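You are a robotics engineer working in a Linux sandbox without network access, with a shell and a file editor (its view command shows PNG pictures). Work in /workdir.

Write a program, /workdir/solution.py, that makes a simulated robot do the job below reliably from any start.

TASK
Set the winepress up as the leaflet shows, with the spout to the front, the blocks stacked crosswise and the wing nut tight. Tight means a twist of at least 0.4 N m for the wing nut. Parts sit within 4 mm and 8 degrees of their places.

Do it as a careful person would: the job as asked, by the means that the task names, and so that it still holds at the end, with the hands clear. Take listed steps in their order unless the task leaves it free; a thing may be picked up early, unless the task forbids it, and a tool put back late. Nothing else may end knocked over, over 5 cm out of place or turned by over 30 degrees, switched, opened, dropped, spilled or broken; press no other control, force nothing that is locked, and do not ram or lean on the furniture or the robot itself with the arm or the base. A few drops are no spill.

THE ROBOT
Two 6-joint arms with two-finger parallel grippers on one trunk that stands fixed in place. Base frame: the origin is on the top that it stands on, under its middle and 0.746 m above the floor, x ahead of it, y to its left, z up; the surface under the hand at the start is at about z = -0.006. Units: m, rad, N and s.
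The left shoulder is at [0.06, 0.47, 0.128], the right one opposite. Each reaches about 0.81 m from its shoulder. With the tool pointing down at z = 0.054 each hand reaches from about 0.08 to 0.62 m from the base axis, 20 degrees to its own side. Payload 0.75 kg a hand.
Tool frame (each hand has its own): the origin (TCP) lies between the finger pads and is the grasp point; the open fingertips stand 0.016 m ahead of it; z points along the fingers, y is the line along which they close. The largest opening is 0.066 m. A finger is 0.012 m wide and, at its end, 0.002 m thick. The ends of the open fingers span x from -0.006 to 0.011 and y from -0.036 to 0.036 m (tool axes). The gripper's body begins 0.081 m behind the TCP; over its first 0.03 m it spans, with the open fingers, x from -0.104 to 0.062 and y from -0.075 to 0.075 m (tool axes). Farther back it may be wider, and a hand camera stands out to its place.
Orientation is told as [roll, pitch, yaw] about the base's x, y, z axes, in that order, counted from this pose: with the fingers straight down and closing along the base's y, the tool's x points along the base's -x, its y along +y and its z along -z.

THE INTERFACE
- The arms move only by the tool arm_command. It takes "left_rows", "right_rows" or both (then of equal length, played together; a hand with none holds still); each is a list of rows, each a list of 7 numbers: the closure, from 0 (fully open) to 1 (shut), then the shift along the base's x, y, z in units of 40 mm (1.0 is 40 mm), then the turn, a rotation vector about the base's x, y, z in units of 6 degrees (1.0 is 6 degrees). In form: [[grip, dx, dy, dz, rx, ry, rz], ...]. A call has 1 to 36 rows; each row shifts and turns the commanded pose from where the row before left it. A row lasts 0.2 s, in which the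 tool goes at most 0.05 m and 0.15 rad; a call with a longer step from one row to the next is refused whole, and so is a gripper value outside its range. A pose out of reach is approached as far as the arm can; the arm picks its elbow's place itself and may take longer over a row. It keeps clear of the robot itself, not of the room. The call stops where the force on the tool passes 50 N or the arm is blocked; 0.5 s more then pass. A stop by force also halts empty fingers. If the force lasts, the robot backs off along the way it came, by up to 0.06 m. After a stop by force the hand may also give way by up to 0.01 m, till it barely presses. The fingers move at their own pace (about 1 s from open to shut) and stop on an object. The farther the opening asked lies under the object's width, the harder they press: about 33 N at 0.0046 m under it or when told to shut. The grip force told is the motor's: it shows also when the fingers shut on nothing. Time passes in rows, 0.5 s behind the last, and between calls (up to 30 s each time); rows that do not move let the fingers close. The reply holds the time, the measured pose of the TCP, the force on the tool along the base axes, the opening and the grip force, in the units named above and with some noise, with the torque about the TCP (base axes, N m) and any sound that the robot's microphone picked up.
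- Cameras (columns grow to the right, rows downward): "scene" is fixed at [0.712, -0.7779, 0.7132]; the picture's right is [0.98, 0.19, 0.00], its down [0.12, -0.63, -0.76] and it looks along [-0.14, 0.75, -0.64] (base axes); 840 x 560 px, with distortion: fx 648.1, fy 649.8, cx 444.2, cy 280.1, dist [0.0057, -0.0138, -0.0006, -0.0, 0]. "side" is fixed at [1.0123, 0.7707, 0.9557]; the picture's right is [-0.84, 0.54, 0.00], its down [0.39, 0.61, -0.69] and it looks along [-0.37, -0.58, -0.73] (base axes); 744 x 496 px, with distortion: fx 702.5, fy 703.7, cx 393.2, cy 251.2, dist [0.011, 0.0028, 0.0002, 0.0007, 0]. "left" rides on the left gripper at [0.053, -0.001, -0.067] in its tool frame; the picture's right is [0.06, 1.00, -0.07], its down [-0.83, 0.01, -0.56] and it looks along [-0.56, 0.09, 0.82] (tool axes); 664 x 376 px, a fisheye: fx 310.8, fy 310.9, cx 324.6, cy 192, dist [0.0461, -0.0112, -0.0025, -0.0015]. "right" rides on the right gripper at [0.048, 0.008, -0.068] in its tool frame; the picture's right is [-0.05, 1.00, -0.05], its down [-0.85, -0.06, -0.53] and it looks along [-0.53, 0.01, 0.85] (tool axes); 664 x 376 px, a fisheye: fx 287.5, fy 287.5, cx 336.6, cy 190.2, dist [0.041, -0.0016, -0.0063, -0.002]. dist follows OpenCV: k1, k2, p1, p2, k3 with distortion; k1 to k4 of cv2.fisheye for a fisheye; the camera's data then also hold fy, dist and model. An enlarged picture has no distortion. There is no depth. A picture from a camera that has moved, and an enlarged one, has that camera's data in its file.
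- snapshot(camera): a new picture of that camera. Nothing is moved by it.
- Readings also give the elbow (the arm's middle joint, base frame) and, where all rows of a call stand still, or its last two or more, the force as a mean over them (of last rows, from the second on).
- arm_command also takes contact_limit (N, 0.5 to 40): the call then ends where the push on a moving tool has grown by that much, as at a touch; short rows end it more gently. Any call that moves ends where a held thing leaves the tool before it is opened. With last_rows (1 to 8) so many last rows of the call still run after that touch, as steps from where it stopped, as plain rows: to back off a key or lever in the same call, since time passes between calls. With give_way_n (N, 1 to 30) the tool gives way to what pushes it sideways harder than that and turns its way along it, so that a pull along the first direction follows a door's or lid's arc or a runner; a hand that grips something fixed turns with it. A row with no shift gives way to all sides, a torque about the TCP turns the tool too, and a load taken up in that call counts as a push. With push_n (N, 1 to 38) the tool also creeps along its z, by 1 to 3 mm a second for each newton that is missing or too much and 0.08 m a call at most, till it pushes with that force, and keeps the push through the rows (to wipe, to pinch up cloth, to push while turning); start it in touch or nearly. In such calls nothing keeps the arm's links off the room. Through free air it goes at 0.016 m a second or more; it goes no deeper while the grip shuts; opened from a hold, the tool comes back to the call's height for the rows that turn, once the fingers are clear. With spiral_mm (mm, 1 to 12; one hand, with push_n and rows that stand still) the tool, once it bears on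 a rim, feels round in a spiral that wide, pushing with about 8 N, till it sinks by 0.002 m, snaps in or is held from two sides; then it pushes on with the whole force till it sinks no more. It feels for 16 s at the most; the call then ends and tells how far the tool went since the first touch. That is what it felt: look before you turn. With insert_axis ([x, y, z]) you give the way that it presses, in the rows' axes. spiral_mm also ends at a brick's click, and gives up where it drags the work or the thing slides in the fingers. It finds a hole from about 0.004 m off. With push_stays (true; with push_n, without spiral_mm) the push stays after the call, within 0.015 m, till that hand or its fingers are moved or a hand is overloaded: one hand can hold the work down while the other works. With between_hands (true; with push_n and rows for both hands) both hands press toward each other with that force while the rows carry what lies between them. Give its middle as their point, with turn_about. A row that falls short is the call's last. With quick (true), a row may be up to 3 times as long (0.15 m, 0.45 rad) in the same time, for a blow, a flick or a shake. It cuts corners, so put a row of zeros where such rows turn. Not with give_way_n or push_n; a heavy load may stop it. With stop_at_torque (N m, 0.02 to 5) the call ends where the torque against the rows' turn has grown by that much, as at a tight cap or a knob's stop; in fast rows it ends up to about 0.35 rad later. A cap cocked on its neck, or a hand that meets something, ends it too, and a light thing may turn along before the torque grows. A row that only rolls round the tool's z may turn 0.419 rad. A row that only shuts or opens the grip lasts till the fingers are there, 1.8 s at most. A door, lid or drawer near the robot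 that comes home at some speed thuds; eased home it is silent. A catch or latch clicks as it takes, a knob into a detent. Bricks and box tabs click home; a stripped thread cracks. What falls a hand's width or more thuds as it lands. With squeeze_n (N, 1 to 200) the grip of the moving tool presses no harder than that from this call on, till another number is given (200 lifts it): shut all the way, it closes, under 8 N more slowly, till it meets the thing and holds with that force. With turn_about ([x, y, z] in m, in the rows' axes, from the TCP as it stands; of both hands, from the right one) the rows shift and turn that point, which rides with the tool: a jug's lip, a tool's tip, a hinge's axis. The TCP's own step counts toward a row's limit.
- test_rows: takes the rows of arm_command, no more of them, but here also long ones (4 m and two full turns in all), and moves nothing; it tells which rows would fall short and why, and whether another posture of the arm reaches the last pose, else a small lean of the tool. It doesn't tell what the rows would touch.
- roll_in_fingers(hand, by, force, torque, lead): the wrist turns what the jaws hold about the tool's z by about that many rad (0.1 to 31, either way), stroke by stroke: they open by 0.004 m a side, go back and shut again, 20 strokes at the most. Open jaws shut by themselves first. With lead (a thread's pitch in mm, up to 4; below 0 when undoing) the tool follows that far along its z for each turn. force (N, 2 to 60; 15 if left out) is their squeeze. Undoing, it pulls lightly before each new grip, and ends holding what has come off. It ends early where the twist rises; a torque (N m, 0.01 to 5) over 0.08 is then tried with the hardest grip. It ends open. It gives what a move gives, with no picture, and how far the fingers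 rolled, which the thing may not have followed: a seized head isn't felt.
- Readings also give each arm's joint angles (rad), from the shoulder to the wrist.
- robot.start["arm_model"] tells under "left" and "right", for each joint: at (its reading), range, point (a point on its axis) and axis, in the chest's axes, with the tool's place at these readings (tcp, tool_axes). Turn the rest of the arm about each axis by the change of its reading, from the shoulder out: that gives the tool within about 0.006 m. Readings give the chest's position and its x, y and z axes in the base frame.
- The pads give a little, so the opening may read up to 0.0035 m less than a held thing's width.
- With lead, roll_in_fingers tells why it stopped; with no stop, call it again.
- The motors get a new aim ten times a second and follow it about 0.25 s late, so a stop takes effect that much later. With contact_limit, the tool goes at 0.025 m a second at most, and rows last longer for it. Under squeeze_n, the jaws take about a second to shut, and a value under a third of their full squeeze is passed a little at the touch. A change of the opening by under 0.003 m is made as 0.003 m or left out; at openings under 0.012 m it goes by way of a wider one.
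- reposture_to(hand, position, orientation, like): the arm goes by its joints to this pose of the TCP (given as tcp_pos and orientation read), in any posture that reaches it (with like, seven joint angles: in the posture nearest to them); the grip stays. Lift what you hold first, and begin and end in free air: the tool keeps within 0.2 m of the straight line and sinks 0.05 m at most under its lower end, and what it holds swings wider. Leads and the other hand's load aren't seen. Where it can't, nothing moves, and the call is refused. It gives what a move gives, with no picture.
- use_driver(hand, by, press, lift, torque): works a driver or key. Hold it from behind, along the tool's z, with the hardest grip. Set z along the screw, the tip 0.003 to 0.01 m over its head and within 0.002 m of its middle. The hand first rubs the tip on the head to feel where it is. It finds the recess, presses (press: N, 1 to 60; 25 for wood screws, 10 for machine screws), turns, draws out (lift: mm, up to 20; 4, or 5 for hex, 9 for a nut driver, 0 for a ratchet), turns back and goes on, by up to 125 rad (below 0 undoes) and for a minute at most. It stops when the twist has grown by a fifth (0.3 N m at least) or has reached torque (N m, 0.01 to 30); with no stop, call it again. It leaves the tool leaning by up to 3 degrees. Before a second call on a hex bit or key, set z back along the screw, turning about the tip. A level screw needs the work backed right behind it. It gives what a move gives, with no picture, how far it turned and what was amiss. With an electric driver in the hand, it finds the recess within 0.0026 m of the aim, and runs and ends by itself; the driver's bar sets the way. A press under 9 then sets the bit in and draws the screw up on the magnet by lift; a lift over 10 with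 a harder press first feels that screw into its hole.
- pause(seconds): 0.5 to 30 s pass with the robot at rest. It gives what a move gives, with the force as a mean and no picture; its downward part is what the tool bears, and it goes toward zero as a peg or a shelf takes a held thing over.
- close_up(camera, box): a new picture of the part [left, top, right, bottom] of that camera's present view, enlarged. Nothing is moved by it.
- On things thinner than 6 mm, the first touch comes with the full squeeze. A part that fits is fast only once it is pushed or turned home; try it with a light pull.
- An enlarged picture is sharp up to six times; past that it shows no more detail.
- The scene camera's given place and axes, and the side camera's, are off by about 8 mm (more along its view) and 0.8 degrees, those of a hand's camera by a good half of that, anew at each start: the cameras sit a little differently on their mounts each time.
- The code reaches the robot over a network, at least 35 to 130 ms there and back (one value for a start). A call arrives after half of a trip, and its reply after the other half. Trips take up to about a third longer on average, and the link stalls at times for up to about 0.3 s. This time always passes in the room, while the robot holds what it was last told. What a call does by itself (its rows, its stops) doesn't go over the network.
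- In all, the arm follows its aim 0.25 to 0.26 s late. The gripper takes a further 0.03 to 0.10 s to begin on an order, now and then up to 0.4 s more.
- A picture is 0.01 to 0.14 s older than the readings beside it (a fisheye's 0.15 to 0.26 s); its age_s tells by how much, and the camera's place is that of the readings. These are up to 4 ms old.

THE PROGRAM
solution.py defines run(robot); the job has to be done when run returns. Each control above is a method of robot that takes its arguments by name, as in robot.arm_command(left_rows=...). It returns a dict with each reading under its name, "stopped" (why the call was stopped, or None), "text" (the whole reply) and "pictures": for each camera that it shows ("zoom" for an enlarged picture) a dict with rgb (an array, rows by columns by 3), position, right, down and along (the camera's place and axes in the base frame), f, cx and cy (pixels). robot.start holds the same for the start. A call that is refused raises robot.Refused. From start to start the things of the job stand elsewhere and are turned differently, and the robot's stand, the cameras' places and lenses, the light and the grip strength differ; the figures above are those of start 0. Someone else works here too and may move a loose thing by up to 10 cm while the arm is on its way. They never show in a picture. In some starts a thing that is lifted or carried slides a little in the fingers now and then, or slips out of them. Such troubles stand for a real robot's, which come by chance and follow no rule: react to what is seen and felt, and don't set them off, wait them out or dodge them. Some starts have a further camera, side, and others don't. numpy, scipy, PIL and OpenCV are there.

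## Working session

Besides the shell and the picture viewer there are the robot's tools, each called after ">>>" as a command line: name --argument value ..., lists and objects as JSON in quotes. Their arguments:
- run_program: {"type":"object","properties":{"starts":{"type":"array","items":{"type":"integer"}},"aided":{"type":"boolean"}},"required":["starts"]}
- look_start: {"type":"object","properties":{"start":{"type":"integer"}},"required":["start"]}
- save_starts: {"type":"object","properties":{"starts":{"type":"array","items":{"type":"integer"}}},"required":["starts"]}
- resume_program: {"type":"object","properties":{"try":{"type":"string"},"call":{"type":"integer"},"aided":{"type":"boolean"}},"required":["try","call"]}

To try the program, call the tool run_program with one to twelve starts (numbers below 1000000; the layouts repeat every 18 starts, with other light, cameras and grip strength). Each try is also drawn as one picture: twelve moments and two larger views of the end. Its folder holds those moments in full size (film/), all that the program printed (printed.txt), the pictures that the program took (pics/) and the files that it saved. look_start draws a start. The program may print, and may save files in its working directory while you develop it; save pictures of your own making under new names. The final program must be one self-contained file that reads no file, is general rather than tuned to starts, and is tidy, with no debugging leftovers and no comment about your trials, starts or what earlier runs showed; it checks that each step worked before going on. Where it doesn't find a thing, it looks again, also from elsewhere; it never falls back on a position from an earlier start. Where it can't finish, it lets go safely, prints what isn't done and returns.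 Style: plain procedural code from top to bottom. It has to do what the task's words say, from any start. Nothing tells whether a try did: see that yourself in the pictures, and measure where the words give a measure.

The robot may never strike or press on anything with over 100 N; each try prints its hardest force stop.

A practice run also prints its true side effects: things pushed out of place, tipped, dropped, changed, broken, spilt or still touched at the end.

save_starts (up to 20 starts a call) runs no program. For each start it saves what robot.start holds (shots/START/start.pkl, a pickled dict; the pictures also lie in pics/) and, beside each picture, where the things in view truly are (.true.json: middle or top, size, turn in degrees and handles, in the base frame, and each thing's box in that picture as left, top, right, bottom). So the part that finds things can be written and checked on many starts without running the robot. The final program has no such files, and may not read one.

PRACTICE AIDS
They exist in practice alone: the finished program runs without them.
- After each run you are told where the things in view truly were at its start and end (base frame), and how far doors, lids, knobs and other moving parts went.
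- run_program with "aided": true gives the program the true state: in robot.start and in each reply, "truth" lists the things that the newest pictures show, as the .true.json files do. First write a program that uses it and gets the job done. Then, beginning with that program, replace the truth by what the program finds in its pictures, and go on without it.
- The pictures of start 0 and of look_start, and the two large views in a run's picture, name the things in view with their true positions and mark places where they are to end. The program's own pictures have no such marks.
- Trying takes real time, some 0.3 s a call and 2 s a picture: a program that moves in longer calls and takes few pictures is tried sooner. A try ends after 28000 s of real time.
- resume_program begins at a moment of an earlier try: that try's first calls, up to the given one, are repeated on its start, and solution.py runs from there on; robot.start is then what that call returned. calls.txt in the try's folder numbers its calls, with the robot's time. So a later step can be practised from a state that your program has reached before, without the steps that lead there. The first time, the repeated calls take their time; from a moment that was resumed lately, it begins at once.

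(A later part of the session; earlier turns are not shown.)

```bash
cd /workdir && ls && wc -l src/*.py dev/*.py
```

```text
build.py
dev
lg
mont.py
pics
runs
shots
solution.py
src
start0
tmp
   149 src/a_geometry.py
   300 src/b_shapes.py
   251 src/c_vision.py
   229 src/e_motion.py
   184 src/f_plan.py
   218 src/g_skills.py
   152 src/h_nut.py
    14 src/z_run.py
   120 dev/base.py
    63 dev/calib.py
    18 dev/cheat.py
    13 dev/e1.py
    49 dev/e2.py
    47 dev/e3.py
    29 dev/e4.py
    28 dev/e5.py
    17 dev/e6.py
     9 dev/e7.py
    13 dev/ed.py
    82 dev/geo.py
    66 dev/hooks.py
    58 dev/kin.py
     9 dev/kin2.py
    24 dev/kin3.py
    24 dev/kin4.py
    25 dev/off.py
    34 dev/plansim.py
    16 dev/resume.py
    12 dev/show.py
  1497 dev/sol.py
    41 dev/srv.py
    21 dev/tools.py
    17 dev/trace.py
   109 dev/vis0.py
  3938 total
```

```bash
cd /workdir && cat src/a_geometry.py src/b_shapes.py
```

```text
"""Sets the winepress up: pan, basket, half moons, crossed blocks, plate and a tight wing nut.

One Kalman filter holds the places of the things and cameras and the errors of the arms. It is fed by
fitting edge models of the things to the pictures. Poses are 4 x 4 matrices; units are m and rad.
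"""
import cv2
import numpy as np
from scipy.spatial import cKDTree
from scipy.spatial.transform import Rotation

X, Y, Z = np.eye(3)
DEG = np.pi / 180
HANDS = ("left", "right")


# ---------------------------------------------------------------- poses

def turn(vector):
    return Rotation.from_rotvec(vector).as_matrix()


def frame(place=(0, 0, 0), axes=np.eye(3)):
    place, axes = np.asarray(place, float), np.asarray(axes)
    pose = np.zeros(np.broadcast_shapes(place.shape[:-1], axes.shape[:-2]) + (4, 4))
    pose[..., :3, :3], pose[..., :3, 3], pose[..., 3, 3] = axes, place, 1
    return pose


def about(axis, angle):
    """The turn about a unit axis as a pose, for one angle or for many."""
    angle, cross = np.asarray(angle)[..., None, None], np.cross(np.eye(3), axis)
    return frame(axes=np.eye(3) + np.sin(angle) * cross + (1 - np.cos(angle)) * (cross @ cross))


def inverse(pose):
    return np.linalg.inv(pose)


def apply(pose, points):
    return points @ np.swapaxes(pose[..., :3, :3], -1, -2) + (pose[:3, 3] if pose.ndim == 2 else pose[..., None, :3, 3])


def nudged(pose, step):
    """The pose shifted, and turned about its own origin, by six numbers in its parent's axes."""
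    return frame(pose[..., :3, 3] + step[..., :3], turn(step[..., 3:]) @ pose[..., :3, :3])


def difference(pose, origin):
    return np.r_[pose[:3, 3] - origin[:3, 3], Rotation.from_matrix(pose[:3, :3] @ origin[:3, :3].T).as_rotvec()]


def raised(pose, height):
    return frame(Z * height) @ pose


def norm(vector):
    return np.linalg.norm(vector, axis=-1)


def unit(vector):
    return vector / np.maximum(norm(vector), 1e-12)[..., None]


def heading(pose):
    return np.arctan2(pose[1, 0], pose[0, 0])


def wrapped(angle, period=2 * np.pi):
    return (angle + period / 2) % period - period / 2


# ---------------------------------------------------------------- shapes, given in mm

def edge(start, end, face_a, face_b, spacing=2.0):
    """Samples of a straight edge: point, direction and the normals of the two faces that meet in it."""
    count = max(1, round(norm(end - start) / spacing))
    points = start + (np.arange(count)[:, None] + 0.5) / count * (end - start)
    return np.stack(np.broadcast_arrays(points, unit(end - start), face_a, face_b), 1)


def loft(low, high):
    """Edge samples and triangles of the solid between two polygons in space."""
    low, high = np.array(low, float), np.array(high, float)
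    if np.cross(low, np.roll(low, -1, 0)).sum(0) @ (high - low).sum(0) < 0:
        low, high = high, low
    low_next, high_next = np.roll(low, -1, 0), np.roll(high, -1, 0)
    sides = unit(np.cross(high_next - low, high - low_next))
    bottom, top = unit(np.cross(low_next, low).sum(0)), unit(np.cross(high, high_next).sum(0))
    edges, faces = [], []
    for i, (a, b, c, d) in enumerate(zip(low, low_next, high_next, high)):
        edges += [edge(a, b, sides[i], bottom), edge(d, c, sides[i], top), edge(a, d, sides[i - 1], sides[i])]
        faces += [[a, b, c], [a, c, d], [high.mean(0), d, c], [low.mean(0), b, a]]
    return np.concatenate(edges), np.array(faces)


def prism(outline, low, high):
    return loft([(*p, low) for p in outline], [(*p, high) for p in outline])


def box(x0, x1, y0, y1, z0, z1):
    return prism([(x0, y0), (x1, y0), (x1, y1), (x0, y1)], z0, z1)


def fin(outline, width, degrees):
    """An upright slab with a (radius, height) outline that points the given way."""
    return loft(*[apply(about(Z, degrees * DEG), np.array([(r, y, z) for r, z in outline])) for y in (-width / 2, width / 2)])


def swept(point, angles):
    return np.c_[point[0] * np.cos(angles), point[0] * np.sin(angles), np.full(len(angles), point[1])]


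def lathe(outline, gap=0.0):
    """A (radius, height) outline swept about z, but for a gap around -y."""
    outline = np.array(outline, float)
    following = np.roll(outline, -1, 0)
    along = unit(following - outline)
    outward = along[:, ::-1] * [1, -1]
    facets = np.linspace(gap, 2 * np.pi - gap, 49) - np.pi / 2
    middles = (facets[1:] + facets[:-1]) / 2
    edges, faces = [], []
    for i, (a, b) in enumerate(zip(outline, following)):
        ring_a, ring_b = swept(a, facets[::2]), swept(b, facets[::2])
        if a[0] > 0:
            angles = np.linspace(facets[0], facets[-1], max(16, round(np.pi * a[0])), endpoint=False)
            edges.append(np.stack([swept(a, angles), swept((1, 0), angles + np.pi / 2),
                                   swept(outward[i - 1], angles), swept(outward[i], angles)], 1))
            faces.append(np.stack([ring_a[:-1], ring_a[1:], ring_b[1:]], 1))
        if b[0] > 0:
            faces.append(np.stack([ring_a[:-1], ring_b[1:], ring_b[:-1]], 1))
        if a[0] > 0 and abs(outward[i, 0]) > 0.3:
            for point in np.linspace(a, b, 2 * max(1, round(norm(b - a) / 2)) + 1)[1::2]:
                edges.append(np.stack([swept(point, middles), swept(along[i], middles),
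                                       swept(outward[i], facets[:-1]), swept(outward[i], facets[1:])], 1))
    return np.concatenate(edges), np.concatenate(faces)


def shape(*pieces, size=(0, 0, 0), grain=0.002):
    """Edges to fit, faces that hide and skin points to keep clear of. size tells which factors scale its axes."""
    edges = np.concatenate([piece[0] for piece in pieces])
    faces = np.concatenate([piece[1] for piece in pieces]) / 1000
    areas = norm(np.cross(faces[:, 1] - faces[:, 0], faces[:, 2] - faces[:, 0])) / 2
    random = np.random.default_rng(0)
    chosen = random.choice(faces, int(areas.sum() / grain ** 2), p=areas / areas.sum())
    skin = np.einsum("ni,nij->nj", random.dirichlet((1, 1, 1), len(chosen)), chosen)
    return {"points": edges[:, 0] / 1000, "along": edges[:, 1], "face_a": edges[:, 2], "face_b": edges[:, 3],
            "sharp": (edges[:, 2] * edges[:, 3]).sum(1) < 0.8, "faces": faces, "skin": skin, "size": list(size)}


def half_moon():
    rim, notch = np.arccos(1.2 / 47.9), np.arccos(1.2 / 7.9)
    outline = np.r_[swept((47.9, 0), np.linspace(-rim, rim, 25)), swept((7.9, 0), np.linspace(notch, -notch, 7))]
    return shape(prism(outline[:, :2], 0.5, 9.9), box(18.3, 31.9, -32.5, 32.5, 9.9, 29.7))


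def finger(side):
    """A shut finger in the tool's axes. Only the edges of its tapered end are fitted."""
    sections = []
    for x0, x1, outer, z in ((-1.5, 8.3, 1.67, 16.15), (-17.7, 17, 21.4, -28), (-21, 21, 25, -36),
                             (-24, 31, 26.5, -41), (-26, 34, 26.5, -50), (-20, 26, 26.5, -58), (-18, 24, 26.5, -72)):
        inner = 0.102 * (16.15 - z)
        sections.append([(x0, side * inner, z), (x1, side * inner, z), (x1, side * outer, z), (x0, side * outer, z)])
    pieces = [loft(low, high) for low, high in zip(sections, sections[1:])]
    return shape(*[(edges[edges[:, 0, 2] > -26], faces) for edges, faces in pieces], size=(3, 3, 3))


LEG = [(50, 15.6), (83.5, 1.3), (96.4, 1.3), (96.4, 3.3), (89.2, 15.8), (56, 31.3)]
WING = [(14, 4.7), (42.3, 12.8), (44.4, 16.8), (44.4, 30.1), (40.5, 33.5), (29.9, 33.5), (14, 20.6)]
SHAPES = {
    "stand": shape(lathe([(0, 25), (59.3, 25), (59.3, 33.3), (5.8, 33.3), (5.8, 210), (3.5, 214.2), (0, 214.2)]),
                   fin(LEG, 17, 90), fin(LEG, 17, 210), fin(LEG, 17, 330)),
    "pan": shape(lathe([(72.4, 4), (72.4, 1.8), (75.1, 1.8), (77.8, 23.9), (75.2, 23.9)], gap=0.122),
                 lathe([(6.8, 1.8), (73.4, 1.8), (73.4, 4), (11.9, 4), (11.9, 24), (9.7, 28.2), (6.8, 28.2)]),
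                 box(-11.6, -9.1, -103.5, -76, 1.8, 16), box(9.1, 11.6, -103.5, -76, 1.8, 16), box(-9.1, 9.1, -103.5, -74, 1.8, 4)),
    "basket": shape(lathe([(13.2, 0), (51.6, 0), (53.2, 74.9), (49.7, 74.9), (49.7, 57), (13.2, 57)]),
                    box(52, 74.7, -6.1, 6.1, 54.8, 73.2), box(-74.7, -52, -6.1, 6.1, 54.8, 73.2)),
    "moon": half_moon(),
    "block": shape(box(-43.6, 43.6, -9.7, 9.7, 0.4, 19.5)),
    "plate": shape(lathe([(6.7, 0), (39.8, 0), (39.8, 4.5), (37.9, 6.9), (14, 6.9), (14, 22.8), (6.7, 22.8)])),
    "nut": shape(lathe([(5.9, 0.5), (14.7, 0.5), (14.7, 22.2), (5.9, 22.2)]), fin(WING, 9.3, 0), fin(WING, 9.3, 180)),
    "board": shape(box(-405, 405, -154, 154, -11.5, 0), size=(1, 2, 3), grain=0.01),
    "leaflet": shape(fin([(-96.5, 3.5), (-95.3, 2.8), (54.3, 263.3), (53.1, 264)], 420.5, 90), size=(3, 3, 3), grain=0.005),
    "finger-": finger(-1),
    "finger+": finger(1),
}
MOONS = ("moon 1", "moon 2")
BLOCKS = ("block 1", "block 2", "block 3", "block 4")
PARTS = ("pan", "basket", *MOONS, *BLOCKS, "plate", "nut")
THINGS = ("board", "leaflet", "stand", *PARTS)
MASS = {"pan": 0.14, "basket": 0.6, "moon": 0.04, "block": 0.02, "plate": 0.2, "nut": 0.1, "stand": 0.0}
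SPINDLE_TOP = 0.2145


def kind(name):
    return name.split()[0]


# ---------------------------------------------------------------- the arms

SHOULDER = {"left": np.array([0.06, 0.47, 0.128]), "right": np.array([0.06, -0.47, 0.128])}
UPPER_ARM, FOREARM, HAND_LENGTH = np.array([0.05955, 0, 0.3]), 0.3, 0.19974
FINGERS_DOWN = about(Y, np.pi)
JOINT_SIGNS = {"left": np.array([-1, 1, 1, -1, 1, -1]), "right": np.ones(6)}


def links(hand, joints):
    """Poses of the upper arm, the forearm and the tool."""
    q = np.moveaxis(joints, -1, 0)
    upper = frame(SHOULDER[hand]) @ about(Z, q[0]) @ about(Y, q[1])
    fore = upper @ frame(UPPER_ARM) @ about(Y, q[2] - np.pi / 2)
    wrist = fore @ frame(X * FOREARM) @ about(X, q[3]) @ about(Y, q[4]) @ about(X, q[5])
    return upper, fore, wrist @ frame(X * HAND_LENGTH) @ about(Y, np.pi / 2)


def posture(hand, pose):
    """Joint angles for a tool pose, elbow up; not a number where the pose is out of reach."""
    wrist = pose[..., :3, 3] - HAND_LENGTH * pose[..., :3, 2] - SHOULDER[hand]
    reach, upper = norm(wrist), norm(UPPER_ARM)
    reach = np.where((reach > 0.1) & (reach < upper + FOREARM), reach, np.nan)
    rise = np.arcsin(wrist[..., 2] / reach)
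    waist = np.arctan2(wrist[..., 1], wrist[..., 0])
    lean = np.arccos((upper ** 2 + reach ** 2 - FOREARM ** 2) / (2 * upper * reach))
    slope = np.arccos((FOREARM ** 2 + reach ** 2 - upper ** 2) / (2 * FOREARM * reach)) - rise
    shoulder = np.arctan2(UPPER_ARM[2], UPPER_ARM[0]) - rise - lean
    rest = about(Y, -slope) @ about(Z, -waist) @ pose @ about(Y, -np.pi / 2)
    return np.stack([waist, shoulder, np.pi / 2 + slope - shoulder, np.arctan2(rest[..., 1, 0], -rest[..., 2, 0]),
                     np.arccos(np.clip(rest[..., 0, 0], -1, 1)), np.arctan2(rest[..., 0, 1], rest[..., 0, 2])], -1)


def jacobian(hand, joints):
    tool = links(hand, joints)[2]
    return np.stack([difference(moved, tool) for moved in links(hand, joints + 1e-6 * np.eye(6))[2]], 1) / 1e-6


def pointing(azimuth, tilt):
    """The tool's turn with the fingers tilted from straight down toward an azimuth and closing level."""
    return about(Z, azimuth) @ about(Y, -np.asarray(tilt)) @ FINGERS_DOWN


def bearing(hand, place):
    return np.arctan2(place[1] - SHOULDER[hand][1], place[0] - SHOULDER[hand][0])


# ---------------------------------------------------------------- what is believed

ENTRIES = (*THINGS, "scene", "side", "size", *[f"{what} {hand}" for hand in HANDS for what in ("camera", "joints", "base", "sway")])
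SWAY = np.array([0.002] * 3 + [0.009] * 3)
SLID = np.array([1, 1, 0, 0, 0, 15])
state = {}


class Trouble(Exception):
    """A step that did not work out."""


def entry(name):
    return slice(6 * ENTRIES.index(name), 6 * ENTRIES.index(name) + 6)


def reading(hand, what):
    return np.array(state["reply"][f"{hand}_{what}"])


def read_pose(hand):
    return frame(reading(hand, "tcp_pos"), Rotation.from_euler("xyz", reading(hand, "orientation")).as_matrix()) @ FINGERS_DOWN


def read_joints(hand):
    """The joint readings, refined by the pose reading, which has more digits."""
    coarse, fine = np.delete(reading(hand, "joint angles"), 2) * JOINT_SIGNS[hand], posture(hand, read_pose(hand))
    return fine if np.abs(fine - coarse).max() < 0.02 else coarse


def camera_pose(picture):
    axes = np.array([picture["right"], picture["down"], picture["along"]]).T
    return frame(picture["position"], Rotation.from_matrix(axes).as_matrix())


def begin(robot):
    count = 6 * len(ENTRIES)
    state.update(robot=robot, reply=robot.start, lenses=robot.start["pictures"], doubt=np.zeros((count, count)),
                 belief={}, holder={}, aim={}, seats={}, closure=dict.fromkeys(HANDS, 0.0), mass=dict(MASS))
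    assume("size", np.array([0.97, 1, 1, 1, 1, 1]), [0.03, 0.03, 0.03, 0, 0, 0])
    for camera, picture in state["lenses"].items():
        if camera in HANDS:
            mount = inverse(read_pose(camera)) @ camera_pose(picture)
            assume(f"camera {camera}", mount, [0.003, 0.003, 0.006] + [0.006] * 3, mount[:3, :3])
            assume(f"joints {camera}", np.zeros(6), [0.015, 0.015, 0.02, 0.04, 0.04, 0.04])
            assume(f"base {camera}", np.zeros(6), [0.006] * 3 + [0.003] * 3)
            assume(f"sway {camera}", np.zeros(6), SWAY)
        else:
            assume(camera, camera_pose(picture), [0.006, 0.006, 0.011] + [0.01] * 3, camera_pose(picture)[:3, :3])


def assume(name, value, spread, axes=np.eye(3)):
    """Starts an entry anew, unrelated to all others."""
    root = np.kron(np.eye(2), axes) * spread
    state["belief"][name] = value
    state["doubt"][entry(name)] = state["doubt"][:, entry(name)] = 0
    state["doubt"][entry(name), entry(name)] = root @ root.T


def scale():
    return state["belief"]["size"][0]


def factors(name):
    return state["belief"]["size"][SHAPES[kind(name)]["size"]]


def known(names=THINGS):
    return [name for name in names if name in state["belief"]]


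def stack():
    """The stand and the parts that have been set on it."""
    return ["stand", *state["seats"]]


def held(hand):
    return next((name for name, holder in state["holder"].items() if holder == hand), None)


def tool(hand, joints=None):
    """Where the tool truly is, now or at the given joint readings."""
    belief = state["belief"]
    joints = read_joints(hand) if joints is None else joints
    return nudged(links(hand, joints + belief[f"joints {hand}"])[2], belief[f"base {hand}"] + belief[f"sway {hand}"])


def joints_for(hand, pose):
    """The joint readings at which the tool truly has this pose."""
    belief = state["belief"]
    return posture(hand, nudged(pose, -belief[f"base {hand}"] - belief[f"sway {hand}"])) - belief[f"joints {hand}"]


def carrier(name):
    last_word = name.split()[-1]
    return last_word if last_word in HANDS else state["holder"].get(name)


def place(name):
    """The pose of a thing, a finger or a camera in the base frame."""
    hand = carrier(name)
    if name.startswith("finger"):
        return tool(hand) @ frame(Y * reading(hand, "finger_gap") / (2 if "+" in name else -2))
    return tool(hand) @ state["belief"][name] if hand else state["belief"][name]


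def twist(pivot, axes=np.eye(3)):
    """Maps a shift and a turn about a pivot to the same motion told about the base's origin."""
    return np.block([[axes, np.cross(np.eye(3), pivot) @ axes], [np.zeros((3, 3)), axes]])


def influence(name):
    """How each of the filter's numbers moves a thing, a finger or a camera."""
    hand, result = carrier(name), np.zeros((6, len(state["doubt"])))
    parent = tool(hand) if hand else np.eye(4)
    if hand:
        result[:, entry(f"base {hand}")] = result[:, entry(f"sway {hand}")] = twist(parent[:3, 3])
        result[:, entry(f"joints {hand}")] = twist(parent[:3, 3]) @ jacobian(hand, read_joints(hand))
    if name in ENTRIES:
        result[:, entry(name)] = twist(place(name)[:3, 3], parent[:3, :3])
    return result


def corrected(belief, change):
    return {name: nudged(value, change[entry(name)]) if value.ndim == 2 else value + change[entry(name)]
            for name, value in belief.items()}


def loosen(names, spread, pivot=None):
    """Allows that these things have moved together by about so much."""
    motion = twist(place(names[0])[:3, 3] if pivot is None else pivot) * spread
    root = np.zeros((len(state["doubt"]), 6))
    for name in names:
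        root[entry(name)] = np.linalg.solve(influence(name)[:, entry(name)], motion)
    state["doubt"] = state["doubt"] + root @ root.T


def hand_over(name, hand):
    """From now on the thing moves with this hand, or with none."""
    pose, before = place(name), influence(name)
    state["holder"][name] = hand
    state["belief"][name] = inverse(tool(hand)) @ pose if hand else pose
    after, change = influence(name), np.eye(len(state["doubt"]))
    change[entry(name)] += np.linalg.solve(after[:, entry(name)], before - after)
    state["doubt"] = change @ state["doubt"] @ change.T


def rest_on(name, support, height, centred=1.0):
    """Tells the filter that a thing lies level so high above another's origin, and how near to its axis."""
    pose = place(name)
    rows = (inverse(twist(pose[:3, 3])) @ (influence(name) - influence(support)))[:5]
    rows[2, entry("size").start] = -height
    noise = np.diag([centred, centred, 0.0005, 0.004, 0.004]) ** 2
    gain = state["doubt"] @ rows.T @ np.linalg.inv(rows @ state["doubt"] @ rows.T + noise)
    miss = difference(place(support) @ frame(Z * height * scale()), pose)[:5]
    miss[2] += miss[:2] @ place(support)[:2, 2]
    state["belief"] = corrected(state["belief"], gain @ miss)
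    state["doubt"] = state["doubt"] - gain @ rows @ state["doubt"]


def note(reply):
    """Takes new readings. The part of an arm's error that goes with its posture fades as it moves."""
    before = {hand: read_joints(hand) for hand in HANDS}
    state["reply"] = reply
    for hand in HANDS:
        kept, sway = np.exp(-norm(read_joints(hand) - before[hand]) / 1.5), entry(f"sway {hand}")
        state["belief"][f"sway {hand}"] = state["belief"][f"sway {hand}"] * kept
        state["doubt"][sway] *= kept
        state["doubt"][:, sway] *= kept
        state["doubt"][sway, sway] += np.diag(SWAY ** 2) * (1 - kept ** 2)


# ---------------------------------------------------------------- the room that the arms take up

def beads(*strings):
    """Rows of x, y, z and radius for strings of balls, each given in mm as (start, end, radius, count)."""
    return np.concatenate([np.linspace((*a, radius), (*b, radius), count) for a, b, radius, count in strings]) / 1000


UPPER_BEADS = beads(((0, 0, 0), (0, 0, 40), 62, 2), ((0, 0, 90), (0, 0, 240), 32, 7), ((5, 0, 285), (60, 0, 300), 55, 3))
FORE_BEADS = beads(((40, 0, 0), (60, 0, 0), 50, 2), ((100, 0, 0), (300, 0, 0), 33, 9))
HAND_BEADS = beads(((0, 0, -180), (0, 0, -150), 33, 2), ((-10, 0, -125), (-10, 0, -105), 28, 2), ((3, -62, -85), (3, 62, -85), 22, 9),
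                   ((-52, 0, -121), (-60, 0, -121), 14, 2), ((-76, -10, -120), (-76, 10, -120), 16, 2),
                   ((-95, -10, -108), (-95, 10, -108), 16, 2))
FINGER_BEADS = beads(((-10, 14, -32), (10, 14, -32), 10, 3), ((-15, 16, -48), (22, 16, -48), 12, 4), ((-7, 16, -64), (14, 16, -64), 12, 2))


def body(hand, joints, opening):
    """Centres and radii of balls that fill an arm, all but its fingertips, for one posture or for many."""
    upper, fore, _ = links(hand, joints + state["belief"][f"joints {hand}"])
    one_finger = FINGER_BEADS + [0, opening / 2, 0, 0]
    camera = [*apply(state["belief"][f"camera {hand}"], Z * -0.011), 0.0105]
    at_tool = np.vstack([HAND_BEADS, one_finger, one_finger * [1, -1, 1, 1], camera])
    groups = ((upper, UPPER_BEADS), (fore, FORE_BEADS), (tool(hand, joints), at_tool))
    return (np.concatenate([apply(pose, balls[:, :3]) for pose, balls in groups], -2),
            np.concatenate([balls[:, 3] for _, balls in groups]))


def fingers(hand):
    return [f"finger- {hand}", f"finger+ {hand}"]


def other(hand):
    return "left" if hand == "right" else "right"
```

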